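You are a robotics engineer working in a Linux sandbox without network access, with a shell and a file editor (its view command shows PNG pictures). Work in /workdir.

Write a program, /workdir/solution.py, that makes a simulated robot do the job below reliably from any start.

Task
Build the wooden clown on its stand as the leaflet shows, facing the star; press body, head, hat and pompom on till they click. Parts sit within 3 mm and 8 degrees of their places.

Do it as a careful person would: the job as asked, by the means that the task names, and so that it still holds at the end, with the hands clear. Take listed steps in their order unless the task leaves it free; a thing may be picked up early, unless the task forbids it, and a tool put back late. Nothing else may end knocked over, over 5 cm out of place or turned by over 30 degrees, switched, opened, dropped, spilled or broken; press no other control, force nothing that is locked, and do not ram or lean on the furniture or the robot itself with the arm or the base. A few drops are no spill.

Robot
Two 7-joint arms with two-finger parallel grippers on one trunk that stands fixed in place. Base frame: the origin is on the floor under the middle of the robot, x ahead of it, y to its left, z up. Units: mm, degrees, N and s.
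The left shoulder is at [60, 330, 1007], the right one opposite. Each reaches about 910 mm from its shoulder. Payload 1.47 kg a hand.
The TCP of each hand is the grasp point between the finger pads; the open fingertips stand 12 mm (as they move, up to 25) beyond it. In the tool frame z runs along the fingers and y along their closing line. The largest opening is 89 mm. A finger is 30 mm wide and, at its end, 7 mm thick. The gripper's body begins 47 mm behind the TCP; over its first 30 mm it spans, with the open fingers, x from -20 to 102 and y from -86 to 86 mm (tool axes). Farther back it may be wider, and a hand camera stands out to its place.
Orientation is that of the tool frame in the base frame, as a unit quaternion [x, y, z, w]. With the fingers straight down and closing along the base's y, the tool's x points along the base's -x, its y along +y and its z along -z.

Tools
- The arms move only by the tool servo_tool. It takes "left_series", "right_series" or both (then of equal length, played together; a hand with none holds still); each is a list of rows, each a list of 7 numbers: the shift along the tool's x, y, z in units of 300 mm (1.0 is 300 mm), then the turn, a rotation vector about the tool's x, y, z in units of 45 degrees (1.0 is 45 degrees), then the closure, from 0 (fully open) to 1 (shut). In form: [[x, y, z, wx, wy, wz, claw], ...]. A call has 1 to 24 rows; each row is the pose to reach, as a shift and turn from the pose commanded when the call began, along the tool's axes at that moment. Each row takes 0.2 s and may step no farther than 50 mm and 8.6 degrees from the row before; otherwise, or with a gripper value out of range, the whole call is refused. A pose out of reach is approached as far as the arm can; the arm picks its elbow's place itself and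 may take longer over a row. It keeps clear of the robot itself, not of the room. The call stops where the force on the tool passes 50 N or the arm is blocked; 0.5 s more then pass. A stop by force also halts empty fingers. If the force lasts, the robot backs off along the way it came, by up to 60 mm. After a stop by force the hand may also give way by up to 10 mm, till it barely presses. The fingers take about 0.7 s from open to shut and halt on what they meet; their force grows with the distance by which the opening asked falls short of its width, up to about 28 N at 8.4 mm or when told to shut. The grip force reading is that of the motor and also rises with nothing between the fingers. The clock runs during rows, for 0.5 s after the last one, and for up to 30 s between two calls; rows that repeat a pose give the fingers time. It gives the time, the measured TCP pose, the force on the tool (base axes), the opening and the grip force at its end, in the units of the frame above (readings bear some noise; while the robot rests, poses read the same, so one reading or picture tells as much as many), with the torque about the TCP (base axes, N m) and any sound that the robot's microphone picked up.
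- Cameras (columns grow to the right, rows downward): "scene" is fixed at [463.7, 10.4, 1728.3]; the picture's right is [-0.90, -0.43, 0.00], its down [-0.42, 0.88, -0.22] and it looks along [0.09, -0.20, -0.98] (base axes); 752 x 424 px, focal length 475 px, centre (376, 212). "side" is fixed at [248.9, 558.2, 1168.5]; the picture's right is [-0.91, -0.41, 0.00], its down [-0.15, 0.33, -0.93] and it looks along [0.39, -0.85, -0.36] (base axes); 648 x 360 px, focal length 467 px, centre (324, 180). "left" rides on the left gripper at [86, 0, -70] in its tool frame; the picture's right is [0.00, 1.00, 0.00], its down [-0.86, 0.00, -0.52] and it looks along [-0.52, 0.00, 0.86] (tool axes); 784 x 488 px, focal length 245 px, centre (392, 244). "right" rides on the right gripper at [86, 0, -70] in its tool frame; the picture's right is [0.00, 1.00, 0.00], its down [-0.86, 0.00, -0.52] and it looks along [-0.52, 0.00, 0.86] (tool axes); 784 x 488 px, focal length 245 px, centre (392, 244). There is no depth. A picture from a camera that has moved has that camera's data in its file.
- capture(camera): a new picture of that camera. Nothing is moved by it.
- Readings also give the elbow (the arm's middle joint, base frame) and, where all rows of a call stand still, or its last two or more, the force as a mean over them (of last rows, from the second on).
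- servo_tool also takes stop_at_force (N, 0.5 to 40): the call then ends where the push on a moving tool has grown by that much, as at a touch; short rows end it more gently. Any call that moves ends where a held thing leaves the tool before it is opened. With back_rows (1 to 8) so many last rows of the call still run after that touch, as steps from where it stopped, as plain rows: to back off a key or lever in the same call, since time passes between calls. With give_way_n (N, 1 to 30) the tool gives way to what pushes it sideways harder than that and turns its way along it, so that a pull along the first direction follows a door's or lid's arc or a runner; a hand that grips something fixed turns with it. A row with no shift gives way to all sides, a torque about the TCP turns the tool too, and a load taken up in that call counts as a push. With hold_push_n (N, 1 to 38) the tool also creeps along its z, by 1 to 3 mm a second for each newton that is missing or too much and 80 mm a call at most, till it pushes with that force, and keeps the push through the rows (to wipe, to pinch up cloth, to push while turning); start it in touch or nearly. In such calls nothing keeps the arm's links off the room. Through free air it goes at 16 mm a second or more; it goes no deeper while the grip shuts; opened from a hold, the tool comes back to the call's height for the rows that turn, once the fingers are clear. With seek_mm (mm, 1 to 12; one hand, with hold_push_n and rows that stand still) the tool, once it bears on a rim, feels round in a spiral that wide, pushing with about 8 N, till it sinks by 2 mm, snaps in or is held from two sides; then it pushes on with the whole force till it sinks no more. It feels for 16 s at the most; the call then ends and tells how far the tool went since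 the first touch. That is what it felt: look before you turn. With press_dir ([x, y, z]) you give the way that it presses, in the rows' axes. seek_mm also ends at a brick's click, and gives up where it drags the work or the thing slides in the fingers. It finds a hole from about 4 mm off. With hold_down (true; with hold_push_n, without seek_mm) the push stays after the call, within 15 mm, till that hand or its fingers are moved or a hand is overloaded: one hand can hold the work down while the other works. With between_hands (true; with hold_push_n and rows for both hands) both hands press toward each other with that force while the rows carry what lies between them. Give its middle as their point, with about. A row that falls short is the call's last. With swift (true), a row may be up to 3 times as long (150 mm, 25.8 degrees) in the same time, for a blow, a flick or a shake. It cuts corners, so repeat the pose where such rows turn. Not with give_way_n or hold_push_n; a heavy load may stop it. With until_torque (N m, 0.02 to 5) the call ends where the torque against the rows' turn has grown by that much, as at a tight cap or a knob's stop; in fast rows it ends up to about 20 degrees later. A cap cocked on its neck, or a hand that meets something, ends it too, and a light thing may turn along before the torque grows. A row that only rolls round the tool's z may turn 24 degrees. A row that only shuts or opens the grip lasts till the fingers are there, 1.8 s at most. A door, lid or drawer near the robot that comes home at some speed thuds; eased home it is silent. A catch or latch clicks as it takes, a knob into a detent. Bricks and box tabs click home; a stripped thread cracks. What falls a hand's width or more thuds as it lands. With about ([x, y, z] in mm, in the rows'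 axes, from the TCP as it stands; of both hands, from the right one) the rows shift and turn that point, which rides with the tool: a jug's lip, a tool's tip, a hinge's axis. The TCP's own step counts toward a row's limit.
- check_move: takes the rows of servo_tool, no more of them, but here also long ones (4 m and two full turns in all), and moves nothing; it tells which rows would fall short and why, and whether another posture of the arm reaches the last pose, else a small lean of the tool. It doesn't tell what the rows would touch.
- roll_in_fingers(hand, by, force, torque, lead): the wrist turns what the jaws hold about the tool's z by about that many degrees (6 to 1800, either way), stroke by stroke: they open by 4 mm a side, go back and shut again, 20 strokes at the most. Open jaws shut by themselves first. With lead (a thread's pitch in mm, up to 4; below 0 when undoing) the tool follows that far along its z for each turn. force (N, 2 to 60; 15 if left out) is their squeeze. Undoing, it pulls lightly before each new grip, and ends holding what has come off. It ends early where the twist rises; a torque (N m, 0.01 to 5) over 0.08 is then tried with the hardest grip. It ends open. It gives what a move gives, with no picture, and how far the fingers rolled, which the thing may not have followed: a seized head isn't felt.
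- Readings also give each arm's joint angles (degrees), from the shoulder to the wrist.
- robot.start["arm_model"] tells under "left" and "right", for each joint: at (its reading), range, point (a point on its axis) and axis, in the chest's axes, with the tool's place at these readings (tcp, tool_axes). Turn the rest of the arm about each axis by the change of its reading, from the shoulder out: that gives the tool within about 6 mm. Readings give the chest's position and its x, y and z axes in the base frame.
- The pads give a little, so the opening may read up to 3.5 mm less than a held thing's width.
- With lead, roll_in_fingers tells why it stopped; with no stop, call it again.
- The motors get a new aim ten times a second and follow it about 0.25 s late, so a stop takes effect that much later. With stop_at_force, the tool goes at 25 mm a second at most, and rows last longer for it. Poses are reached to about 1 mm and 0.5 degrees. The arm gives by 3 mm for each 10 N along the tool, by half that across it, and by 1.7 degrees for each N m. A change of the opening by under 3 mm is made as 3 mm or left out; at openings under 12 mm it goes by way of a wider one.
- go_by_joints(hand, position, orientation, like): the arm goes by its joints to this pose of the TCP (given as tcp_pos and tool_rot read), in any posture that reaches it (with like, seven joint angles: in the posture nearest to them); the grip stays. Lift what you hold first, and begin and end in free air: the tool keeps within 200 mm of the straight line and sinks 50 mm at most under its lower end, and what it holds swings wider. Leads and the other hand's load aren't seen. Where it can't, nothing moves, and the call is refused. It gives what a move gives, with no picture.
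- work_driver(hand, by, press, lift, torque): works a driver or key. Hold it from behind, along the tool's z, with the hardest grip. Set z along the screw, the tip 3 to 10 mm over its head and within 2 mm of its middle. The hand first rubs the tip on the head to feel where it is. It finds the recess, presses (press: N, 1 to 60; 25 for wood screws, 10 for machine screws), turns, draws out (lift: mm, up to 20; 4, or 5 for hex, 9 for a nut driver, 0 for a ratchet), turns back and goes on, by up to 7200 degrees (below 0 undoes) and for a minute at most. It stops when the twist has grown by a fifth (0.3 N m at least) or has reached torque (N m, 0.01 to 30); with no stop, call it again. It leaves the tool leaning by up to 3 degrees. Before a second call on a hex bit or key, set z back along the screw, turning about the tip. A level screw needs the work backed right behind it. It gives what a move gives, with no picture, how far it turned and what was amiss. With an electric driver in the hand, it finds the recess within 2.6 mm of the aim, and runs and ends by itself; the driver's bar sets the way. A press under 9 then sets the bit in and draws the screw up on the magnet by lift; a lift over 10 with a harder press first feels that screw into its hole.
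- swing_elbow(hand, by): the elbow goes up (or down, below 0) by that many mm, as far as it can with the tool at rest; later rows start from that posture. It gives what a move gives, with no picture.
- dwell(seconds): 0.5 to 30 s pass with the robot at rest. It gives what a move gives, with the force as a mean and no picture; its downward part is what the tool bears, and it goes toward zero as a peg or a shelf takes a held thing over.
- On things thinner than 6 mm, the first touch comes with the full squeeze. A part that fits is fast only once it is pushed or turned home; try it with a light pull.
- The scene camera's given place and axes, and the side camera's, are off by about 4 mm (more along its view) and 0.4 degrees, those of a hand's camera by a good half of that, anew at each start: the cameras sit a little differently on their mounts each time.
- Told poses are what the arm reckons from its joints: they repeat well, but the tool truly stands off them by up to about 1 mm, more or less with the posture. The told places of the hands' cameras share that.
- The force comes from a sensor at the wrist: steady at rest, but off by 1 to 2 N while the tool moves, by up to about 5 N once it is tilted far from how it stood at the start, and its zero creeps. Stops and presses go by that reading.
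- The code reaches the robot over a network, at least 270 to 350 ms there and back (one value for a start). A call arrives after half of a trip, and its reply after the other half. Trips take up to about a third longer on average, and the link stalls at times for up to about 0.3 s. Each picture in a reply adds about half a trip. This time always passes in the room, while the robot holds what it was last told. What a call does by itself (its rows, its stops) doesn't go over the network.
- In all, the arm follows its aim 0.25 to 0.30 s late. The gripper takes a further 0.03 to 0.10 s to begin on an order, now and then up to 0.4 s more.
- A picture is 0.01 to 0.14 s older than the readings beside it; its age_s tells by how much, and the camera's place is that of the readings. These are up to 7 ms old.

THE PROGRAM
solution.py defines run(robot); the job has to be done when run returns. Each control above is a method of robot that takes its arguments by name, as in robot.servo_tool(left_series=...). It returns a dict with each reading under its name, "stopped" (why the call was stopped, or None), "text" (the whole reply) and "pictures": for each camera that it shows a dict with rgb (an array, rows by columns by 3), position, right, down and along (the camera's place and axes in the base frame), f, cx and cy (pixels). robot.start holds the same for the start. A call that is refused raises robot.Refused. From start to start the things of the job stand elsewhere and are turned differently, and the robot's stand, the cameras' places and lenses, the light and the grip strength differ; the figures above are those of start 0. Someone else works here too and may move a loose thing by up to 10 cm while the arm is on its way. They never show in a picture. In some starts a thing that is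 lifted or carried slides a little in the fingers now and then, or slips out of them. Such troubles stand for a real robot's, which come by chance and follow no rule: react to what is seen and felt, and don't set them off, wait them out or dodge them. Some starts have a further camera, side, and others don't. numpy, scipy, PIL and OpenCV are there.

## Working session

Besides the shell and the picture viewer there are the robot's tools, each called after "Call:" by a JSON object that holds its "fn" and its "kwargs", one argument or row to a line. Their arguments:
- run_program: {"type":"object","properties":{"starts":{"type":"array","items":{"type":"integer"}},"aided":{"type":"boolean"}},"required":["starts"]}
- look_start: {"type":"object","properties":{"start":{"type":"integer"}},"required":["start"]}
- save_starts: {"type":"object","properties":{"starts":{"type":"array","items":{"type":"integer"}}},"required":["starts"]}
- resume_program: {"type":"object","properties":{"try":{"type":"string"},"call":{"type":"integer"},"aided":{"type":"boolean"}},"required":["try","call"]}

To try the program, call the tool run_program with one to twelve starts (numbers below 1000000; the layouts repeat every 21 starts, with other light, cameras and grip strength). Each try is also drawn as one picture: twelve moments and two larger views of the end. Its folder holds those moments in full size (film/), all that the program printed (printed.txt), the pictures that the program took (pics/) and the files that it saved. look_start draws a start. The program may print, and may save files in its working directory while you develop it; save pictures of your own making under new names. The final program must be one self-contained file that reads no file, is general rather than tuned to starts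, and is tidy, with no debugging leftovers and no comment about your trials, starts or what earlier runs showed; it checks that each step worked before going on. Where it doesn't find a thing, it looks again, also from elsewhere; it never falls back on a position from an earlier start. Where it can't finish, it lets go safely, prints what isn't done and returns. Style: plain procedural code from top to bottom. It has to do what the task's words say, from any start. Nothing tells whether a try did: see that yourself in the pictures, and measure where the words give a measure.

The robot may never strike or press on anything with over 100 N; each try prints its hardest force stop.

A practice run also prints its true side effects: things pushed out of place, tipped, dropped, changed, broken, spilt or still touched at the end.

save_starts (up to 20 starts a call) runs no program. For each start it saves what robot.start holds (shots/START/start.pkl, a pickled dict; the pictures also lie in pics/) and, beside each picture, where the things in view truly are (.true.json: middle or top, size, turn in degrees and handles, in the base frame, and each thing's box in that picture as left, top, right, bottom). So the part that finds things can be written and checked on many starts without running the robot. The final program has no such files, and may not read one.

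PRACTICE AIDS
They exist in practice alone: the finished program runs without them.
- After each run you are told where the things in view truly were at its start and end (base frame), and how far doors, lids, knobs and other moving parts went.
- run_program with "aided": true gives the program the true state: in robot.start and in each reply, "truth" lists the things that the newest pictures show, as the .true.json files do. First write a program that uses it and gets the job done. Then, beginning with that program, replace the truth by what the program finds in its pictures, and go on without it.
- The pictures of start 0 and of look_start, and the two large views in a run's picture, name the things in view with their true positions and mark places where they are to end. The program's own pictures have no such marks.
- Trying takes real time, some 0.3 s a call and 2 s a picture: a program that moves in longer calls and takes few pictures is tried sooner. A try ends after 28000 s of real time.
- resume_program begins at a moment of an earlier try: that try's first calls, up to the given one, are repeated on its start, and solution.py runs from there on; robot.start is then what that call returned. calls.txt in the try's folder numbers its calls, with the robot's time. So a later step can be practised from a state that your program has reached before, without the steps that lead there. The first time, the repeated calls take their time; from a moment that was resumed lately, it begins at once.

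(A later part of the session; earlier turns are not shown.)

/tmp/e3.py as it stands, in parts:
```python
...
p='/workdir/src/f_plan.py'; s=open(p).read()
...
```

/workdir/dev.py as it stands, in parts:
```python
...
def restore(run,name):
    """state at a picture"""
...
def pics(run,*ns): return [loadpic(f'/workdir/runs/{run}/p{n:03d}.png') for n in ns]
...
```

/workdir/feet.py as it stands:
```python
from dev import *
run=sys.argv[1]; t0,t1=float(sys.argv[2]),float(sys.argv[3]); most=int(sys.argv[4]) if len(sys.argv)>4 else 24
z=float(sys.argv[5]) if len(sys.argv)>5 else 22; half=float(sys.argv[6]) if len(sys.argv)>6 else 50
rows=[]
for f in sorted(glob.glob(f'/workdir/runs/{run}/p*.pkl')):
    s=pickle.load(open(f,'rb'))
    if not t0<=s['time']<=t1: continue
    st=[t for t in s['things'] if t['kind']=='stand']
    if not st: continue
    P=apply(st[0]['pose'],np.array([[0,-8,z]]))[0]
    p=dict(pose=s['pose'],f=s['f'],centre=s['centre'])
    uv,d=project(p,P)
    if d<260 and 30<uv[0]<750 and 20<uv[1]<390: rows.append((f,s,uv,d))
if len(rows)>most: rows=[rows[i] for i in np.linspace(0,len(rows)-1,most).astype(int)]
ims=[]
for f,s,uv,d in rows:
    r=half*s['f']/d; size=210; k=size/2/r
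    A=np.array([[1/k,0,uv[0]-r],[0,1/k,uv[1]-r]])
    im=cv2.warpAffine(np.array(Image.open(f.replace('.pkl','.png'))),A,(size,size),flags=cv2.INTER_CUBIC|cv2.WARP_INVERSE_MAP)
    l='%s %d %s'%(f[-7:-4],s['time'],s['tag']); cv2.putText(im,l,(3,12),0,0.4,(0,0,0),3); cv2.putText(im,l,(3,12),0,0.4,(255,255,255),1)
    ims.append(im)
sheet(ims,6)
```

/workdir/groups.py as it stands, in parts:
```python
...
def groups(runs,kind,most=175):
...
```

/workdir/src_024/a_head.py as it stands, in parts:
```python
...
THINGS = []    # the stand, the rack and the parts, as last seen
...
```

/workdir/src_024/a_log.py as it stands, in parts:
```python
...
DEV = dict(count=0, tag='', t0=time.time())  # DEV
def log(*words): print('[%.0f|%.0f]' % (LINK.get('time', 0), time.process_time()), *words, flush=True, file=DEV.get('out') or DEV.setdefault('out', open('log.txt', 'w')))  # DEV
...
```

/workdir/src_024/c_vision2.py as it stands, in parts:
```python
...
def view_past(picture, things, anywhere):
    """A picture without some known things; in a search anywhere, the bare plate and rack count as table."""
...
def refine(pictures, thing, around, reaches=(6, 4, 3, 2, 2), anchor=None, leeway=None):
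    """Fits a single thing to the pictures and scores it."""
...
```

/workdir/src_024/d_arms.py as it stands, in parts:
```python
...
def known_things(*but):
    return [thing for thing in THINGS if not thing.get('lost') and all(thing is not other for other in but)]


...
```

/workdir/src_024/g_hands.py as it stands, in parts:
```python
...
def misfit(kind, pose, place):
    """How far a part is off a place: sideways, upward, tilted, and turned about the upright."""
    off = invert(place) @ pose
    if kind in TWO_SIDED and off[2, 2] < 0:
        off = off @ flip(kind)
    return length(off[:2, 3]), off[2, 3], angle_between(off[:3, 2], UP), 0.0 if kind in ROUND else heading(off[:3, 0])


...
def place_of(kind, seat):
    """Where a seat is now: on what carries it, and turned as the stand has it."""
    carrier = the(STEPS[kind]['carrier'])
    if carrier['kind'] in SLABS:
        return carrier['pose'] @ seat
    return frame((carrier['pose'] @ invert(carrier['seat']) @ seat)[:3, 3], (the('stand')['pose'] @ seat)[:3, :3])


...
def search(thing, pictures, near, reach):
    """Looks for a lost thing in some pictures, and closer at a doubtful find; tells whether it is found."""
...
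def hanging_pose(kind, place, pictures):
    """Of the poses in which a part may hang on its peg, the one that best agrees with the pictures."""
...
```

Call:
{"fn": "resume_program", "kwargs": {
  "try": "024_start102",
  "call": 210,
  "aided": true
}}

```text
start 102: the program ran to its end; ended at 390 s after 11 calls; force stops 0; side effects: none; picture: runs/025_start102/film.png
truly, at the start (base frame, mm): doll stand middle [672.0, -6.0, 777.0], turned -96.0 degrees; clown shoe middle [704.0, -259.0, 747.0], turned 84.0 degrees; ankle frill middle [529.0, -69.0, 744.0], turned 40.0 degrees; striped leg bead middle [582.0, -52.0, 752.0], turned 17.0 degrees; clown arm middle [648.0, 221.0, 745.0], turned 169.0 degrees; clown shoe middle [793.0, 151.0, 747.0], turned 73.0 degrees; ankle frill middle [757.0, -61.0, 744.0], turned 99.0 degrees; striped leg bead middle [665.0, -117.0, 752.0], turned -91.0 degrees; clown arm middle [759.0, -4.0, 745.0], turned -18.0 degrees; neck ruff middle [570.0, -140.0, 744.0], turned 11.0 degrees; yarn hair ring middle [760.0, -144.0, 744.0], turned -125.0 degrees; wooden balloon middle [725.0, 117.0, 801.0], turned -90.0 degrees; clown body middle [607.0, -223.0, 759.0], turned 94.0 degrees; clown head middle [674.0, -381.0, 756.0], turned -157.0 degrees; clown hat middle [615.0, -332.0, 756.0], turned 68.0 degrees; pompom middle [540.0, 13.0, 748.0], turned -135.0 degrees
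truly, at the end (base frame, mm): doll stand middle [672.0, -6.0, 777.0], turned -96.0 degrees; clown shoe middle [660.0, -20.0, 761.0], turned -95.0 degrees; ankle frill middle [529.0, -69.0, 744.0], turned 40.0 degrees; striped leg bead middle [582.0, -52.0, 752.0], turned 17.0 degrees; clown arm middle [648.0, 221.0, 745.0], turned 169.0 degrees; clown shoe middle [678.0, 18.0, 760.0], turned 153.0 degrees; ankle frill middle [674.0, 9.0, 771.0], turned 159.0 degrees; striped leg bead middle [665.0, -117.0, 752.0], turned -91.0 degrees; clown arm middle [759.0, -4.0, 745.0], turned -18.0 degrees; neck ruff middle [570.0, -140.0, 744.0], turned 11.0 degrees; yarn hair ring middle [760.0, -144.0, 744.0], turned -125.0 degrees; wooden balloon middle [725.0, 117.0, 801.0], turned -90.0 degrees; clown body middle [607.0, -223.0, 759.0], turned 94.0 degrees; clown head middle [674.0, -381.0, 756.0], turned -157.0 degrees; clown hat middle [615.0, -332.0, 756.0], turned 68.0 degrees; pompom middle [540.0, 13.0, 748.0], turned -135.0 degrees
```

```bash
cd /workdir; cat runs/025_start102/log.txt | cut -c1-150; ./py feet.py 025_start102 0 1000 24 22 45; ./py - <<'E'
import pickle,glob
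for f in sorted(glob.glob('/workdir/runs/025_start102/p*.pkl')):
    s=pickle.load(open(f,'rb'))
    print(f[-7:-4],round(s['time'],1),[(t['name'][-5:],t['centre'],t['yaw'],t['tilt']) for t in s['truth'] if 660<t['centre'][0]<700 or t['name']=='clown shoe' if abs(t['centre'][1])<30])
E
```

```text
[380|2] picture p001 left 
[383|2] glide right [671.5  13.  795.4] err [0.  0.2 0. ] F [ 0.   0.  -0.1] w 34.0 
[383|2] picture p002 left 
[383|2] picture p003 right 
[386|2] glide right [671.8  11.2 802.7] err [-0.3 -0.  -0.8] F [ 0.1  0.1 -0.1] w 34.0 
[386|2] picture p004 left 
[386|2] picture p005 right 
[388|2] glide right [676.4   2.7 839.5] err [ 0.8 -0.8  0.8] F [ 0.4  0.4 -0.1] w 34.0 
[388|2] picture p006 left 
[388|2] picture p007 right 
001 380.5 [('stand', [672.0, -6.0, 777.0], -96.0, 0), (' shoe', [660.0, -20.0, 761.0], -95.0, 0), (' shoe', [678.0, 18.0, 760.0], 153.0, 0), ('frill', [673.0, 9.0, 773.0], 159.0, 4)]
002 383.3 [('stand', [672.0, -6.0, 777.0], -96.0, 0), (' shoe', [660.0, -20.0, 761.0], -95.0, 0), (' shoe', [678.0, 18.0, 760.0], 153.0, 0), ('frill', [674.0, 9.0, 771.0], 159.0, 0)]
003 383.3 [('stand', [672.0, -6.0, 777.0], -96.0, 0), (' shoe', [660.0, -20.0, 761.0], -95.0, 0), (' shoe', [678.0, 18.0, 760.0], 153.0, 0), ('frill', [674.0, 9.0, 771.0], 159.0, 0)]
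004 385.6 [('stand', [672.0, -6.0, 777.0], -96.0, 0), (' shoe', [660.0, -20.0, 761.0], -95.0, 0), (' shoe', [678.0, 18.0, 760.0], 153.0, 0), ('frill', [674.0, 9.0, 771.0], 159.0, 0)]
005 385.6 [('stand', [672.0, -6.0, 777.0], -96.0, 0), (' shoe', [660.0, -20.0, 761.0], -95.0, 0), (' shoe', [678.0, 18.0, 760.0], 153.0, 0), ('frill', [674.0, 9.0, 771.0], 159.0, 0)]
006 388.3 [('stand', [672.0, -6.0, 777.0], -96.0, 0), (' shoe', [660.0, -20.0, 761.0], -95.0, 0), (' shoe', [678.0, 18.0, 760.0], 153.0, 0), ('frill', [674.0, 9.0, 771.0], 159.0, 0)]
007 388.3 [('stand', [672.0, -6.0, 777.0], -96.0, 0), (' shoe', [660.0, -20.0, 761.0], -95.0, 0), (' shoe', [678.0, 18.0, 760.0], 153.0, 0), ('frill', [674.0, 9.0, 771.0], 159.0, 0)]
```

View /tmp/a.png

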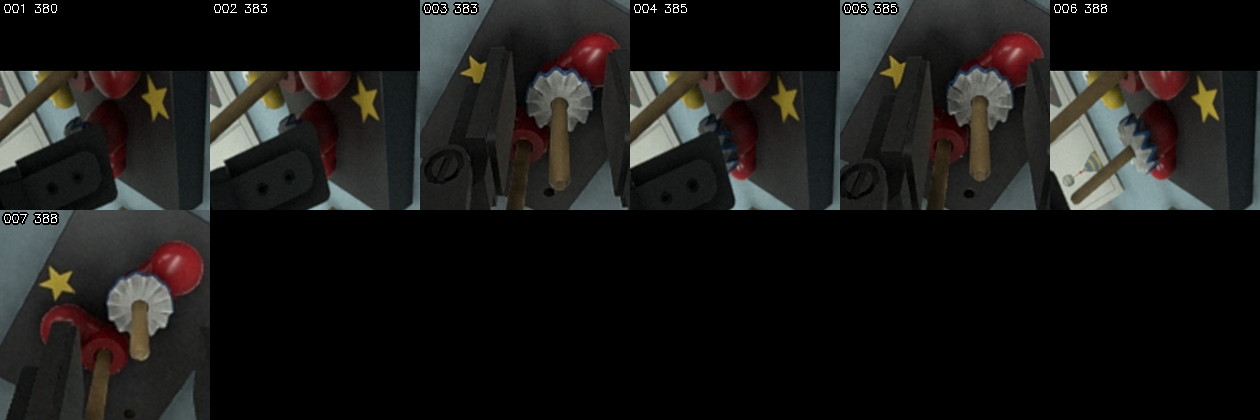

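```bash
cd /workdir; ./lg 024_start102 2 1820 2200 | grep -E "picture|hanging|SEAT shoe" | cut -c1-100 | head -60; cat > e.py <<'E'
from dev import *
DEV['out']=open('/dev/null','w')
import re
# replay every shoe judgement after t=1820 with several variants
L=open('runs/024_start102/log.txt').read().split('\n'); ps=[]; groups=[]
for l in L:
    m=re.search(r'^\[(\d+)\|.*picture p(\d+)',l)
    if m: ps.append(int(m[2]))
    m=re.search(r'^\[(\d+)\|.*SEAT (\w+)',l)
    if m:
        if m[2]=='shoe' and int(m[1])>1820 and ps: groups.append(ps[-3:] if len(ps)==3 else ps[-2:])
        if m[2]=='shoe' or m[2]=='pompom': ps=[]
print(groups)
for g in groups:
    restore('024_start102','p%03d'%g[-1]); P=pics('024_start102',*g)
    part=[t for t in THINGS if t['kind']=='shoe' and t['seat'][0,3]<0][0]; place=place_of('shoe',part['seat']); around=known_things(part)
    out=[]
    for views in (P,[view_past(p,around,False) for p in P]):
        r=dict(kind='shoe',pose=hanging_pose('shoe',place,views)); refine(P,r,around,(4,3,2,2),P[0]['hand'],(np.eye(3),(1,1,2),(4,4,8)))
        out.append('%s %.2f/%d'%(np.round(misfit('shoe',r['pose'],place)),r['support'],r['shown']))
    print(g,out)
E
./py e.py
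```

```text
[1821|329] picture p244 right check
[1821|330] hanging support 0.22 against 0.18 
[1830|331] picture p245 right check
[1836|332] picture p246 right check
[1843|332] picture p247 right check
[1843|333] hanging support 0.92 against 0.70 
[1843|333] hanging support 0.71 against 0.71 
[1843|334] hanging support 0.78 against 0.05 
[1843|334] SEAT shoe side 0.7 height 1.2 tilt 8.1 spin -113.3 sits askew TRUE 
[1843|334] SEAT shoe side 0.2 height -0.2 tilt 0.9 spin 0.4 None TRUE 
[1843|335] hanging support 0.32 against 0.73 
[1856|336] picture p248 left check
[1867|337] picture p249 left check
[1867|337] hanging support 0.87 against 0.18 
[1867|337] SEAT shoe side 0.8 height 0.1 tilt 3.0 spin -111.0 sits askew TRUE 
[1878|340] picture p250 left check
[1888|340] picture p251 left check
[1888|341] hanging support 0.21 against 0.18 
[1888|341] SEAT shoe side 0.9 height -0.3 tilt 0.0 spin 3.5 is off its peg TRUE 
[1895|341] picture p252 left check
[1903|342] picture p253 left check
[1909|343] picture p254 left check
[1924|348] picture p255 left check
[1936|349] picture p256 left check
[1936|349] hanging support 0.86 against 0.19 
[1936|349] SEAT shoe side 0.9 height -0.3 tilt 2.6 spin -109.4 sits askew TRUE 
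[1946|351] picture p257 left check
[1953|352] picture p258 left check
[1953|352] hanging support 0.90 against 0.17 
[1953|352] SEAT shoe side 0.8 height -0.1 tilt 2.5 spin -110.5 sits askew TRUE 
[1966|354] picture p259 right check
[1974|355] picture p260 right check
[1974|355] hanging support 0.30 against 0.25 
[1982|356] picture p261 right check
[1990|357] picture p262 right check
[1999|358] picture p263 right check
[1999|359] hanging support 0.69 against 0.69 
[1999|360] hanging support 0.07 against 0.06 
[1999|360] SEAT shoe side 0.4 height 0.0 tilt 0.0 spin 2.0 is off its peg TRUE 
[1999|360] SEAT shoe side 0.4 height -0.5 tilt 1.9 spin 0.5 None TRUE 
[2015|362] picture p264 left check
[2023|362] picture p265 left check
[2023|363] hanging support 0.86 against 0.20 
[2023|363] SEAT shoe side 0.9 height -0.2 tilt 2.8 spin -109.7 sits askew TRUE 
[2033|365] picture p266 left check
[2043|366] picture p267 left check
[2043|367] hanging support 0.86 against 0.18 
[2043|367] SEAT shoe side 0.9 height -0.2 tilt 2.3 spin -109.8 sits askew TRUE 
[2053|370] picture p268 left check
[2062|370] picture p269 left check
[2062|371] hanging support 0.89 against 0.20 
[2062|371] SEAT shoe side 0.8 height -0.1 tilt 4.7 spin -110.4 sits askew TRUE 
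[2074|373] picture p270 left check
[2083|373] picture p271 left check
[2083|374] hanging support 0.85 against 0.21 
[2083|374] SEAT shoe side 0.5 height 0.1 tilt 5.5 spin -109.5 sits askew TRUE 
[2100|376] picture p272 right check
[2108|376] picture p273 right check
[2108|377] hanging support 0.31 against 0.29 
[2118|378] picture p274 right check
[[245, 246, 247], [248, 249], [250, 251], [255, 256], [257, 258], [261, 262, 263], [264, 265], [266, 267], [268, 269], [270, 271], [274, 275, 276], [277, 278], [279, 280], [281, 282], [286, 287]]
[245, 246, 247] ['[   1.    1.    9. -114.] 0.75/62', '[ 0. 57.  6. 15.] 0.29/77']
[248, 249] ['[   1.    0.    4. -111.] 0.87/143', '[ 0. 27. 12. 72.] 0.11/56']
[250, 251] ['[   1.    0.    2. -112.] 0.78/104', '[   0.   48.    3. -144.] 0.13/34']
[255, 256] ['[   1.   -0.    4. -110.] 0.87/136', '[   1.    1.    5. -127.] 0.40/128']
[257, 258] ['[   1.   -0.    3. -110.] 0.89/115', '[  0.  41.   7. 143.] 0.03/24']
[261, 262, 263] ['[   0.   60.    7. -164.] 0.08/28', '[  0.  20.   1. -92.] 0.16/43']
[264, 265] ['[   2.    0.    2. -110.] 0.88/147', '[   1.   51.    6. -114.] 0.20/96']
[266, 267] ['[   1.   -0.    2. -110.] 0.87/135', '[   2.   -0.    7. -155.] 0.41/111']
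[268, 269] ['[   1.   -0.    4. -110.] 0.88/130', '[ 0. 42.  9. 76.] 0.00/0']
[270, 271] ['[   0.    0.    6. -110.] 0.86/105', '[   0.   -1.    2. -121.] 0.62/105']
[274, 275, 276] ['[   1.   -2.   11. -109.] 0.72/13', '[   0.   35.    6. -156.] 0.09/37']
[277, 278] ['[   2.    0.    4. -107.] 0.67/108', '[   1.    0.    2. -113.] 0.86/99']
[279, 280] ['[   1.    0.    3. -110.] 0.87/141', '[   0.   57.    5. -140.] 0.37/59']
[281, 282] ['[  0.   0.   8. -65.] 0.23/112', '[   1.    0.    2. -113.] 0.81/111']
[286, 287] ['[   1.    0.    3. -110.] 0.90/144', '[   1.   57.    6. -131.] 0.24/65']
```

```bash
cd /workdir; wc -l src/*.py; cat src/a_head.py
```

```text
   113 src/a_head.py
    28 src/a_log.py
    63 src/b_shapes.py
    44 src/b_shapes2.py
    90 src/b_shapes3.py
   297 src/c_vision.py
   267 src/c_vision2.py
   439 src/d_arms.py
   201 src/e_survey.py
   430 src/f_plan.py
   729 src/g_hands.py
   173 src/h_job.py
  2874 total
"""Builds the wooden clown on its stand.

The hand cameras survey the table and calibrate themselves, and a model of every part is fitted
to the pictures.  Each part is then picked up, passed to the other hand or set down again where
the first grip does not suit its place, lined up over its peg while the free hand watches,
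lowered by feel, pressed home if it clicks, and checked.

Units are mm, degrees and N.  A pose is a 4 x 4 matrix in the base frame.
"""
import cv2
import numpy as np
from scipy import ndimage
from scipy.sparse.csgraph import dijkstra
from scipy.spatial import ConvexHull, KDTree
from scipy.spatial.transform import Rotation

HANDS = ('right', 'left')
OTHER = {'right': 'left', 'left': 'right'}
FULL_OPENING = 88.9
UP = np.array([0.0, 0.0, 1.0])
RNG = np.random.default_rng(0)

# The leaflet: each part's seats on the stand (x, y, z, turn), how far its peg goes in, and what carries it.
STEPS = dict(
    shoe=dict(seats=((-15, 0, 14.5, 0), (15, 0, 14.5, 0)), entry=59.5, carrier='stand'),
    frill=dict(seats=((-15, 0, 26.8, 0), (15, 0, 26.8, 0)), entry=47.2, carrier='stand'),
    bead=dict(seats=((-15, 0, 35, 0), (15, 0, 35, 0)), entry=39, carrier='stand'),
    body=dict(seats=((0, 0, 59.6, 0),), entry=14.4, carrier='stand'),
    arm=dict(seats=((-19, 0, 98.2, 180), (19, 0, 98.2, 0)), entry=10.4, carrier='body'),
    ruff=dict(seats=((0, 0, 113, 0),), entry=22.5, carrier='body'),
    head=dict(seats=((0, 0, 122.4, 0),), entry=13.2, carrier='body'),
    hair=dict(seats=((0, 0, 162.4, 0),), entry=20, carrier='head'),
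    hat=dict(seats=((0, 0, 170.6, 0),), entry=11.8, carrier='head'),
    pompom=dict(seats=((0, 0, 196.6, 0),), entry=7, carrier='hat'),
    balloon=dict(seats=((42, 28, 2.4, 0),), entry=11.6, carrier='stand'))
CLICKING = dict(body=(52.8, 8), head=(39.9, 5.8), hat=(25.9, 5), pompom=(16, 0))   # top face and width of the peg on it
LOOSE = ('shoe', 'frill', 'bead', 'ruff', 'hair', 'balloon')
ROUND = ('frill', 'bead', 'ruff', 'hair', 'hat', 'pompom', 'balloon')
TWO_SIDED = ('frill', 'bead', 'ruff', 'hair')

LINK = {}      # the robot, and how many clicks it has heard
ARMS = {}      # for each hand: its kinematic chain, its readings, its camera and what it holds
ROOM = {}      # table, wall, leaflet and clutter, as surveyed
THINGS = []    # the stand, the rack and the parts, as last seen


# ---------------------------------------------------------------- poses

def frame(position=(0, 0, 0), rotation=np.eye(3)):
    """A pose, or an array of poses, from positions and rotation matrices."""
    position, rotation = np.asarray(position, float), np.asarray(rotation, float)
    pose = np.zeros(np.broadcast_shapes(position.shape[:-1], rotation.shape[:-2]) + (4, 4))
    pose[..., :3, :3], pose[..., :3, 3], pose[..., 3, 3] = rotation, position, 1
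    return pose


def turn(axes, *angles):
    """Rotation matrices for successive turns about the moving axes, as in turn('ZY', 90, 45)."""
    angles = np.stack(np.broadcast_arrays(*angles), -1)
    matrices = Rotation.from_euler(axes, angles.reshape(-1, len(axes)), degrees=True).as_matrix()
    return matrices.reshape(angles.shape[:-1] + (3, 3))


def from_vector(vector):
    return Rotation.from_rotvec(vector, degrees=True).as_matrix()


def to_vector(rotation):
    return Rotation.from_matrix(rotation).as_rotvec(degrees=True)


def invert(pose):
    back = np.swapaxes(pose[..., :3, :3], -1, -2)
    return frame(-(back @ pose[..., :3, 3:])[..., 0], back)


def apply(pose, points):
    """Points (n x 3) carried by a pose, or by each of several poses."""
    return points @ np.swapaxes(pose[..., :3, :3], -1, -2) + pose[..., None, :3, 3]


def shifted(pose, shift):
    return frame(pose[..., :3, 3] + shift, pose[..., :3, :3])


def backed(tools, distance):
    return shifted(tools, -distance * tools[..., :3, 2])


def length(vectors):
    return np.sqrt((np.asarray(vectors) ** 2).sum(-1))


def unit(vectors):
    return vectors / (length(vectors)[..., None] + 1e-12)


def angle_between(a, b):
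    return np.degrees(np.arccos(np.clip((unit(a) * unit(b)).sum(-1), -1, 1)))


def swing_between(a, b):
    """The least turn that takes one direction to another."""
    return from_vector(unit(np.cross(a, b)) * angle_between(a, b)[..., None])


def heading(vector):
    return np.degrees(np.arctan2(vector[..., 1], vector[..., 0]))


def aim(azimuth, tilt, roll=0.0):
    """Tool axes with the fingers tilted from straight down towards an azimuth; camera uppermost at no roll."""
    return turn('ZY', azimuth, -np.asarray(tilt)) @ np.diag([1.0, -1.0, -1.0]) @ turn('Z', roll)
```

```bash
cd /workdir; cat src/f_plan.py
```

```text
# ---------------------------------------------------------------- planning grips

TIP_SPOTS = ((0, 5.2), (0, 3.8), (11.2, 3.5), (-11.2, 3.5))    # on the pad: off its middle, and back from its tip
DEEP_SPOTS = ((0, 12), (0, 6), (8, 7), (-8, 7))
PINCHES = dict(     # where the pads meet a part, its width there, their closing line, an axis it may turn about, a cost
    shoe=[((0, 0, 6.5), 20.8, 0, None, 0), ((0, -9.4, 5.2), 23.0, 0, None, 0), ((0, -18.8, 5.2), 23.0, 0, None, 0.5),
          ((0, -10, 5.2), 40.9, 1, None, 2.5)],
    frill=[((0, 0, 6.5), 25.8, 0, None, 0)],
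    bead=[((0, 0, 12), 25.6, 0, None, 0)],
    body=[((0, 0, 18), 58.4, 0, None, 0), ((0, 0, 18), 37.6, 1, None, 0)],
    arm=[((3, 0, 8), 15.0, 1, 0, 1.5), ((18, 0, 8), 14.2, 1, 0, 0), ((28, 0, 8), 13.6, 1, 0, 0),
         ((19.1, 0, 8), 53.8, 0, None, 1.5)],
    ruff=[((0, 0, 6.5), 53.0, 0, None, 0)],
    head=[((0, 0, 20), 46.4, 0, 2, 0)],
    hair=[((0, 0, 6.5), 44.0, 0, None, 0)],
    hat=[((0, 0, 6.5), 29.0, 0, None, 0)],
    pompom=[((0, 0, 6.5), 17.0, 0, None, 0)],
    balloon=[((0, 0, 101), 26.7, 0, None, 0), ((0, 0, 64), 4.9, 0, None, 0), ((0, 0, 45), 4.9, 0, None, 0)])
PLAY = 8.0             # by so much the fingers open wider than a part, at least
BACK_OFF = 45.0        # from so far back along the fingers a hand comes in
HOVER = 14.0           # so high over its peg a part is lined up
LIFT = 35.0            # so high a part is raised before it is carried off
REGRIP_COST = 7.0


def grips_for(part):
    """Ways to hold a part: the tool's poses in the part's frame, the widths held, and a cost for slight holds."""
    kind, up = part['kind'], part['pose'][2, :3]
    spots = np.array(DEEP_SPOTS if kind in ('bead', 'body', 'head', 'balloon') else TIP_SPOTS, float)
    pitches = np.arange(0, 360, 15.0)
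    found = []
    for middle, width, closing, axis, toll in PINCHES[kind]:
        lines = np.eye(3)[[closing]]
        if axis is not None:
            level = unit(np.cross(np.eye(3)[axis], up + 1e-3))
            lines = from_vector(np.arange(0, 180, 15.0)[:, None] * np.eye(3)[axis]) @ level
        down = np.eye(3)[2 if axis is None else axis] * -1
        axes = np.stack([np.cross(lines, down), lines, np.tile(down, (len(lines), 1))], -1)
        axes = (axes[:, None, None] @ turn('YZ', pitches[:, None], np.array([0, 180]))).reshape(-1, 3, 3)
        held = frame(np.c_[-spots[:, 0], 0 * spots[:, 0], spots[:, 1] - fingertip(width)])
        tools = (frame(middle, axes[:, None]) @ held).reshape(-1, 4, 4)
        slight = np.tile(4 / np.minimum(15 - np.abs(spots[:, 0]), spots[:, 1]), len(axes))
        if kind == 'arm':
            pin = apply(invert(tools), MODELS[kind]['marks'])
            slight += 2 * ((np.abs(pin[..., 0]) < 17) & (pin[..., 2] < fingertip(width) + 2)).mean(1)
        fits = hand_gap(tools, width + 4, MODELS[kind]['points'][::2], 2) > 0.8
        found.append((tools[fits], np.full(fits.sum(), width), slight[fits] + toll))
    return [np.concatenate(column) for column in zip(*found)]


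def odd_grips(part, count=1000):
    """Like grips_for, for a part that is hard to get at: any way from above in which the pads squeeze it squarely."""
    model = MODELS[part['kind']]
    points = model['points'][thin_out(model['points'], 2 + model['radius'] / 20)]
    tilts, lying = RNG.uniform(0, 75, count), apply(part['pose'], points)
    rolls = RNG.choice([0, 180], count) + RNG.uniform(-90, 90, count) * np.minimum(1, 12 / (tilts + 1))
    axes = aim(RNG.uniform(-90, 90, count), tilts, rolls)
    tips = lying[RNG.integers(len(points), size=(2, count))].mean(0)
    tips += (axes @ RNG.uniform((-14, 0, 0), (14, 0, 12), (count, 3))[..., None])[..., 0]
    tips[:, 2] = np.maximum(tips[:, 2], lying[:, 2].min() + 2 + np.abs(axes[:, 2, :2]) @ (15.5, 22))
    tips, axes = apply(invert(part['pose']), tips), part['pose'][:3, :3].T @ axes
    local = apply(invert(frame(tips, axes)), points)
    margins = np.minimum(15 - np.abs(local[..., 0]), -local[..., 2])
    across = np.where((margins > 0) & (local[..., 2] > -38), local[..., 1], np.nan)
    across[:, 0] = np.where(np.isnan(across).all(1), 0, across[:, 0])
    sides = np.nanmin(across, 1), np.nanmax(across, 1)
    touching = [np.abs(across - side[:, None]) < 0.7 for side in sides]
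    first, second = ((local * touch[..., None]).sum(1) / touch.sum(1)[:, None] for touch in touching)
    margins = np.minimum(*[np.where(touch, margins, 0).max(1) for touch in touching])
    widths = np.ceil((sides[1] - sides[0]) / 2) * 2
    skews = angle_between(second - first, (0, 1, 0))
    good = (margins > 3) & (skews < 22) & (widths > 3) & (widths < 70)
    tips, axes, widths = (tips + axes[:, :, 1] * (sides[0] + sides[1])[:, None] / 2)[good], axes[good], widths[good]
    tools = backed(frame(tips, axes), fingertip(widths)[:, None])
    fits = np.zeros(len(tools), bool)
    for width in np.unique(widths):
        fits[widths == width] = hand_gap(tools[widths == width], width + 4, points, 2) > 0.8
    slight = 2 + (4 / np.maximum(margins, 1) + skews / 10)[good] + length(tips - model['middle']) / 15
    return tools[fits], widths[fits], slight[fits]


def flip(kind):
    """Turns a two-sided ring over, in its own frame."""
    return frame(2 * MODELS[kind]['middle'][2] * UP, turn('X', 180))


def alike_poses(kind, pose):
    """All the poses in which a part fills the same place."""
    if kind not in ROUND:
        return pose[None]
    up = pose[2, :3]
    spins = frame(rotation=turn('Z', np.arange(0, 360, 15.0) + (heading(up) + 90 if abs(up[2]) < 0.9 else 0)))
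    return pose @ (np.r_[spins, spins @ flip(kind)] if kind in TWO_SIDED and up[2] < 0.7 else spins)


def rate(hand, tools, widths, obstacles, rise, alone=False):
    """What it costs a hand to hold something at each tool pose, to back off and to rise; and its postures."""
    costs, postures = np.full(len(tools), np.inf), np.zeros((len(tools), 7))
    wrists = backed(tools, 250)[:, :3, 3]
    near = np.flatnonzero((length(wrists - ARMS[hand]['pivots'][1]) < 740) & (room_gap(wrists) > 55))
    smear = np.concatenate([obstacles - drop * UP for drop in np.linspace(0, rise, int(rise / 5) + 2)])
    smear = np.concatenate([obstacles, smear[thin_out(smear, 3)]])
    smear = smear[smear[:, 2] > ROOM['top']]
    for width in np.unique(widths[near]):
        live = near[widths[near] == width]
        for opening in (width, width + PLAY):
            corners = np.concatenate([piece['corners'] for piece in hand_pieces(opening)])
            live = live[room_gap(apply(tools[live], corners[:16])).min(1) > 1]
            live = live[room_gap(apply(tools[live], corners[16:])).min(1) > 3]
        if not len(live):
            continue
        joints, reached = inverse(hand, tools[live])
        live, joints = live[reached], joints[reached]
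        gaps = np.full(len(live), 12.0)
        for opening in (width + PLAY, width):
            gaps = np.minimum(gaps, hand_gap(tools[live], opening, smear, 12))
            live, joints, gaps = live[gaps > 1], joints[gaps > 1], gaps[gaps > 1]
        if not len(live):
            continue
        fine = hand_gap(backed(tools[live], BACK_OFF / 2), width + PLAY, obstacles, 12) > 1
        effort, room = 0, 60
        for poses in (tools[live], backed(tools[live], BACK_OFF), shifted(tools[live], rise * UP)):
            moved, reached = inverse(hand, poses, joints, 9)
            fine &= reached & (np.abs(moved - joints).max(1) < 40)
            effort = np.maximum(effort, strain(moved))
            room = np.minimum(room, arm_gaps(hand, moved, obstacles, None if alone else ARMS[OTHER[hand]]['parked']))
        sight = angle_between(tools[live, :3, :3] @ (-1, 0, 1), -UP)
        cost = (4 * effort + 3 * np.maximum(0, 1 - gaps / 8) ** 2 + 3 * np.maximum(0, 1 - room / 40) ** 2
                + 0.5 * (sight / 45) ** 2)
        costs[live], postures[live] = np.where(fine & (room > 8), cost, np.inf), joints
    return costs, postures


def rate_places(hand, places, grips, widths, obstacles, rise, load=None):
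    """For rows of alike part poses and some grips: the least costs, with their part poses and postures.

    It costs more if the points of a load can't be brought in along the fingers.
    """
    tools = places[:, None] @ grips[None, :, None]
    shape, tools = tools.shape[:3], tools.reshape(-1, 4, 4)
    costs, postures = rate(hand, tools, np.broadcast_to(widths[:, None], shape).ravel(), obstacles, rise)
    live = np.isfinite(costs)
    if load is not None and live.any():
        swept = load - tools[live, None, None, :3, 2] * np.arange(10, 61, 10)[:, None, None]
        costs[live] += 6 * (KDTree(obstacles).query(swept, distance_upper_bound=6)[0].min((1, 2)) < 6)
    costs = costs.reshape(shape)
    row, grip, best = np.arange(len(places))[:, None], np.arange(len(grips)), costs.argmin(2)
    return costs.min(2), places[row, best], postures.reshape(shape + (7,))[row, grip, best]


def seats_of(kind):
    return [frame(seat[:3], turn('Z', seat[3])) for seat in STEPS[kind]['seats']]


def holder_of(part):
    return next((hand for hand in HANDS if ARMS[hand]['load'] is part), None)


def obstacles_besides(part):
    return np.concatenate([points_of([thing for thing in standing_things() if thing is not part]), ROOM['clutter']])


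def rate_seats(hand, part, seats, grips, widths):
    """Like rate_places, for the best of some seats.  A ring may be let go higher up its peg, at a cost."""
    kind, obstacles, entry = part['kind'], obstacles_besides(part), STEPS[part['kind']]['entry']
    costs, places, postures = np.full(len(grips), np.inf), np.zeros((len(grips), 4, 4)), np.zeros((len(grips), 7))
    stick = seats[0][:3, 3] + np.arange(entry + HOVER, 125, 6)[:, None] * UP if kind == 'balloon' else None
    highest = 22 if kind == 'shoe' else (entry - 7) * (kind in LOOSE)
    for drop in [drop for drop in (0, 6, 13, 22, 33) if drop <= highest]:
        toll = np.sqrt(drop / 4) * (1 if kind in ROUND else 2.5)
        open_ = np.flatnonzero(costs > toll + 1)
        rows = np.concatenate([alike_poses(kind, shifted(seat, drop * UP)) for seat in seats])[None]
        rated = rate_places(hand, rows, grips[open_], widths[open_], obstacles, entry - drop + HOVER, stick)
        cost, place, posture = (column[0] for column in rated)
        better = cost + toll < costs[open_]
        chosen = open_[better]
        costs[chosen], places[chosen], postures[chosen] = cost[better] + toll, place[better], posture[better]
    return costs, places, postures


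def free_spots(part, count):
    """Roomy spots on the table, within easy reach."""
    spots = np.mgrid[ROOM['front'] + 65:730:12, ROOM['wall'] + 110:170:12].reshape(2, -1).T
    taken = obstacles_besides(part)
    room = length(spots[:, None] - taken[thin_out(taken * [1, 1, 0], 6), :2]).min(1) - MODELS[part['kind']]['radius']
    worth = np.where(room > 8, np.minimum(room, 50) - length(spots - (600, -90)) / 12, -np.inf)
    found = []
    while len(found) < count and np.isfinite(worth.max()):
        found.append(np.r_[spots[worth.argmax()], 0])
        worth[length(spots - found[-1][:2]) < 90] = -np.inf
    return found


def resting_places(part):
    """Rows of alike poses in which a part may be set down, and what each costs."""
    kind = part['kind']
    rests, others = [np.eye(3)] * (kind not in ('arm', 'balloon')), MODELS[kind]['rests']
    while len(others) and len(rests) < 4:
        close = angle_between(others[:, None, 2], others[:, 2]) < 25
        common = close.sum(1).argmax()
        if all(angle_between(others[common, 2], rest[2]) > 40 for rest in rests) and not (
                kind in ROUND and any(abs(others[common, 2, 2] - rest[2, 2]) < 0.3 for rest in rests)):
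            rests.append(others[common])
        others = others[~close[common]]
    rows, costs = [], []
    for spot in free_spots(part, 3):
        for rest in rests:
            flat = abs(rest[2, 2]) > 0.95
            for yaw in [0] if flat and kind in ROUND else range(0, 360, 30):
                rows.append(alike_poses(kind, set_on_table(kind, turn('Z', yaw) @ rest, spot)))
                costs.append(0.0 if flat else 2.0)
    widest = max(map(len, rows), default=1)
    return np.array([np.resize(row, (widest, 4, 4)) for row in rows]).reshape(-1, widest, 4, 4), np.array(costs)


def rate_meetings(grips, widths):
    """For each pair of grips what it costs that both hands hold the part at once."""
    gaps = np.full((len(grips), len(grips)), -1.0)
    apart = angle_between(grips[:, None, :3, 2], grips[:, :3, 2])
    for width in np.unique(widths):
        for i in np.flatnonzero(widths == width):
            others = np.flatnonzero(apart[i] > 80)
            points = hand_points(width + PLAY)
            points = apply(grips[i], points[(points[:, 2] > -12) | (np.arange(len(points)) % 4 == 0)])
            for other in np.unique(widths[others]):
                same = others[widths[others] == other]
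                gaps[i, same] = hand_gap(grips[same], other + PLAY, points, 10)
    gaps = np.minimum(gaps, gaps.T)
    return np.where(gaps > 2.5, 4 * np.maximum(0, 1 - gaps / 9) ** 2 + ((apart - 150) / 60) ** 2, np.inf)


def first_holds(part, obstacles):
    """Grips, their widths, their costs as later grips, and for each hand their rating as the first grip."""
    grips, widths, slight = grips_for(part)
    hand = holder_of(part)
    if hand:
        grips, widths = np.r_[[invert(ARMS[hand]['grip'])], grips], np.r_[ARMS[hand]['width'], widths]
        costs = np.r_[0, np.full(len(slight), np.inf)]
        return grips, widths, np.r_[np.inf, slight], {hand: [costs], OTHER[hand]: [costs + np.inf]}
    plain, rounds = len(grips), 12 + 4 * min(part.get('setbacks', 0), 4)
    picks = rate_picks(part, alike_poses(part['kind'], part['pose']), grips, widths, slight, obstacles)
    if min(picks[hand][0].min() for hand in HANDS) > 6:
        odd = [np.concatenate(column) for column in zip(*[odd_grips(part) for _ in range(rounds)])]
        more = rate_picks(part, part['pose'][None], *odd, obstacles)
        grips, widths, slight = map(np.concatenate, zip((grips, widths, slight), odd))
        picks = {hand: list(map(np.concatenate, zip(picks[hand], more[hand]))) for hand in HANDS}
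    slight[plain:] = np.inf
    return grips, widths, slight, picks


def pick_cost(part, obstacles=None):
    picks = first_holds(part, obstacles_besides(part) if obstacles is None else obstacles)[3]
    return min(rating[0].min() for rating in picks.values())


def rate_picks(part, poses, grips, widths, slight, obstacles):
    """For each hand, how well some grips lift a part from where it lies.  After misses, chance has a say."""
    picks = {}
    for hand in HANDS:
        rated = rate_places(hand, poses[None], grips, widths, obstacles, LIFT)
        costs, places, postures = (column[0] for column in rated)
        picks[hand] = [costs + slight + part.get('misses', 0) * RNG.random(len(grips)), places, postures]
    return picks


def plan_moves(part, seats, shun_hold=False):
    """The cheapest way that takes a part to a seat, by way of other grips if need be, up to where it is let go.

    A move names an action ('pick', 'pass', 'set down' or 'mount'), the hand, the grip with its
    width and, except for passing, the part's pose and the arm's posture.  If there is no way, the
    part is at most picked up.  A hold that is shunned is changed before the part is mounted.
    """
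    grips, widths, slight, picks = first_holds(part, obstacles_besides(part))
    index = np.flatnonzero(np.isfinite(np.minimum(*[picks[hand][0] for hand in HANDS])))
    if not len(index):
        return []
    for regrip in (False, True):
        if regrip:
            spare = RNG.permutation(np.flatnonzero(np.isfinite(slight)))[:900]
            ranks = [picks[hand][0] for hand in HANDS] + [np.full(len(grips), np.inf) for hand in HANDS]
            for hand, rank in zip(HANDS, ranks[2:]):
                rank[spare] = rate_seats(hand, part, seats, grips[spare], widths[spare])[0] + slight[spare]
            best = [np.argsort(rank + 1.5 * RNG.random(len(rank)))[:min(50, np.isfinite(rank).sum())] for rank in ranks]
            index = np.unique(np.concatenate(best + [spare[:50]]))
        mounts = {hand: rate_seats(hand, part, seats, grips[index], widths[index]) for hand in HANDS}
        if shun_hold:
            mounts[holder_of(part)][0][0] = np.inf
        ways = {hand: mounts[hand][0][None] for hand in HANDS}
        if regrip:
            places, tolls = resting_places(part)
            rests = {hand: rate_places(hand, places, grips[index], widths[index], obstacles_besides(part), LIFT)
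                     for hand in HANDS}
            meetings = rate_meetings(grips[index], widths[index])
            for _ in range(3):
                onward = {hand: ways[hand].min(0) + slight[index] + REGRIP_COST for hand in HANDS}
                from_rest = tolls + np.minimum(*[(rests[hand][0] + onward[hand]).min(1) for hand in HANDS])
                ways = {hand: np.r_[mounts[hand][0][None], meetings.T + onward[OTHER[hand]][:, None],
                                    rests[hand][0] + from_rest[:, None]] for hand in HANDS}
        totals = np.array([picks[hand][0][index] + ways[hand].min(0) for hand in HANDS])
        if totals.min() < REGRIP_COST + 3 * (not holder_of(part)):
            break
    if not np.isfinite(totals.min()):
        hand = min(HANDS, key=lambda hand: picks[hand][0].min())
        return [] if holder_of(part) else [move_of('pick', hand, grips, widths, picks[hand], picks[hand][0].argmin())]
    side, i = np.unravel_index(totals.argmin(), totals.shape)
    hand = HANDS[side]
    log('plan', part['kind'], hand, 'total %.1f' % totals.min(), 'first %.1f' % picks[hand][0][index[i]], 'grips', len(grips), len(index))  # DEV
    moves = [] if holder_of(part) else [move_of('pick', hand, grips, widths, picks[hand], index[i])]
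    while 0 < ways[hand][:, i].argmin() <= len(index):
        hand, i = OTHER[hand], ways[hand][:, i].argmin() - 1
        moves.append(dict(action='pass', hand=hand, grip=grips[index[i]], width=widths[index[i]]))
    row = ways[hand][:, i].argmin() - 1 - len(index)
    action, rated = ('mount', mounts[hand]) if row < 0 else ('set down', [column[row] for column in rests[hand]])
    return moves + [move_of(action, hand, grips[index], widths[index], rated, i)]


def move_of(action, hand, grips, widths, rated, i):
    return dict(action=action, hand=hand, grip=grips[i], width=widths[i], place=rated[1][i], posture=rated[2][i])


def plan_aside(part):
    """Moves that take a part out of the way in good time, if the growing clown would hem it in."""
    kind, kinds = part['kind'], list(STEPS)
    earlier = kinds[:kinds.index(kind)]
    clown = [dict(kind=each, pose=the('stand')['pose'] @ seat) for each in earlier + ['arm'] * (kind == 'arm')
             for seat in seats_of(each)]
    coming = points_of(clown + [thing for thing in known_things(part) if thing['kind'] not in earlier])
    coming = np.concatenate([coming, ROOM['clutter']])
    limit = pick_cost(part, coming) - REGRIP_COST
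    if limit < 0:
        return []
    obstacles, choices = obstacles_besides(part), []
    grips, widths, _, picks = first_holds(part, obstacles)
    spots = [spot for spot in free_spots(part, 5) if length(spot[:2] - the('stand')['pose'][:2, 3]) > 120]
    axes = turn('Z', np.arange(0, 360, 20.0)) @ part['pose'][:3, :3]
    for hand in HANDS:
        index = np.argsort(picks[hand][0])[:min(40, (picks[hand][0] < limit).sum())]
        for spot in spots if len(index) else []:
            places = set_on_table(kind, axes, spot)[None]
            rated = [column[0] for column in rate_places(hand, places, grips[index], widths[index], obstacles, LIFT)]
            totals = picks[hand][0][index] + rated[0]
            i = totals.argmin()
            choices.append((totals[i], [move_of('pick', hand, grips, widths, picks[hand], index[i]),
                                        move_of('set down', hand, grips[index], widths[index], rated, i)]))
    cost, moves = min(choices, key=lambda choice: choice[0], default=(np.inf, []))
    log('aside', kind, 'limit %.1f cost %.1f' % (limit, cost))  # DEV
    if np.isfinite(cost):
        return moves
    return [move for move in plan_shove(part, coming) if move['frees'] or np.isinf(limit)] if limit > 3 else []


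def shoving_tools(own, way, count=1500):
    """Poses of the shut fingers for moving a part (its points) some way: behind it, or on it if it is low.

    Also gives how far each is behind the part, and a cost for narrow or glancing pushes.
    """
    middle, bottom, across = own.mean(0), own[:, 2].min(), np.cross(UP, way)
    crest = own[(own[:, 2] - 0.1 * length((own - middle)[:, :2]) ** 2).argmax()]
    rolls = RNG.choice(4, count) * 90 + RNG.normal(0, 5, count)
    axes = aim(RNG.uniform(-110, 110, count), RNG.uniform(0, 65, count), rolls)
    on_top = RNG.random(count) < 0.5 * (crest[2] - bottom < 18)
    behind, aside = RNG.uniform((5, -12), (25, 12), (count, 2)).T * ~on_top
    rear = middle + np.c_[-behind - ((middle - own) @ way).max(), aside] @ [way, across]
    rear[:, 2] = bottom
    corners = np.concatenate([piece['corners'] for piece in hand_pieces(0)[:2]]) @ np.swapaxes(axes, 1, 2)
    lowest = corners[..., 2:] < corners[..., 2:].min(1, keepdims=True) + 1.5
    tools = frame(np.where(on_top[:, None], crest, rear) + 3 * UP - (corners * lowest).sum(1) / lowest.sum(1), axes)
    costs = np.where(on_top, 3, 5 * (1 - np.abs(axes[:, :, 0] @ across)) + np.abs(aside) / 6)
    return tools, behind, np.where(on_top | (axes[:, :, 2] @ way > -0.5), costs + RNG.random(count), np.inf)


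def plan_shove(part, coming):
    """The best shove, as a list of one move or none, that frees a hemmed-in part of some coming obstacles."""
    model, start, own = MODELS[part['kind']], part['pose'], points_of([part])
    obstacles, strokes, choices = obstacles_besides(part), np.arange(0, 76, 5.0), []
    near = obstacles[length(obstacles - centre_of(part)) < model['radius'] + 90]
    for way in turn('Z', np.arange(0, 360, 30.0) + heading(the('stand')['pose'][:3, 0]))[:, :, 0]:
        passed = shifted(start, strokes[:, None] * way)
        gaps = distance_to(model['core'], apply(invert(passed), near)).min(1, initial=20)
        ends = own[::10] + strokes[:, None, None] * way
        free = (gaps > min(gaps[0], 2) - 2) & (edge_gap(ends).min(1) > min(25, edge_gap(own).min() - 1))
        stroke = strokes[np.minimum.accumulate(free & (ends[..., 0].min(1) > ROOM['front'] + 45))].max(initial=0)
        if stroke < 25:
            continue
        tools, behind, slight = shoving_tools(own, way)
        pushes, shut, moves = (stroke + np.maximum(0, behind - 8))[:, None] * way, np.zeros(len(tools)), []
        for hand in HANDS:
            costs, postures = rate(hand, tools, shut, np.r_[obstacles, own], 0)
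            costs += slight
            for share in (0.25, 0.5, 0.75, 1):
                live = np.isfinite(costs)
                costs[live] += rate(hand, shifted(tools, share * pushes)[live], shut[live], obstacles, 0)[0] / 4
            i = costs.argmin()
            moves.append(dict(action='shove', cost=costs[i], hand=hand, tool=tools[i], posture=postures[i],
                              stroke=pushes[i], on_top=behind[i] == 0))
        move = min(moves, key=lambda move: move['cost'])
        if np.isfinite(move['cost']):
            pushed = dict(part, pose=shifted(start, stroke * way))
            cost, apart = pick_cost(pushed, coming), length(centre_of(pushed) - centre_of(the('stand')))
            move.update(cost=move['cost'] + 2 * min(15, cost) - apart / 8, frees=np.isfinite(cost))
            choices.append(move)
            log('shove', heading(way).round(), stroke, move['hand'], 'on top' * int(move['on_top']), 'cost %.1f' % move['cost'])  # DEV
    return sorted(choices, key=lambda move: move['cost'])[:1]


def plan_touch(part, grips, widths, slight, goal):
    """The best of some grips for taking a placed part where it is, and moving it a little to a goal."""
    lying, obstacles = alike_poses(part['kind'], part['pose'])[None], obstacles_besides(part)
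    change, choices = goal @ invert(part['pose']), []
    for hand in HANDS:
        rated = [column[0] for column in rate_places(hand, lying, grips, widths, obstacles, 0)]
        costs = rated[0] + slight + part.get('misses', 0) * RNG.random(len(grips))
        live = np.flatnonzero(np.isfinite(costs))
        costs[live] += rate(hand, change @ rated[1][live] @ grips[live], widths[live], obstacles, 0)[0]
        choices.append((costs.min(), move_of('pick', hand, grips, widths, rated, costs.argmin())))
    cost, move = min(choices, key=lambda choice: choice[0])
    log('plan touch', part['kind'], move['hand'], 'cost %.1f' % cost, 'tilt %.0f' % angle_between((move['place'] @ move['grip'])[:3, 2], -UP))  # DEV
    if not np.isfinite(cost):
        raise Setback('no hand gets at the %s in its place' % part['kind'])
    return move


def pressing_grips(kind):
    """Grips of the peg on top of a part in which the lowest edges of the fingertips bear on the part."""
    height, width = CLICKING[kind]
    azimuths, tilts, rolls = np.array(np.meshgrid(np.arange(0, 1 if kind in ROUND else 360, 15.0),
                                                  np.arange(10, 51, 10.0), (0.0, 180.0))).reshape(3, -1)
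    corners = np.c_[np.where(rolls == 0, -14, 14), 0 * rolls, 0 * rolls + fingertip(width)]
    grips = frame((height + 1.2) * UP, aim(azimuths, tilts, rolls)) @ frame(-corners)
    return grips, np.full(len(grips), width), tilts / 15
```

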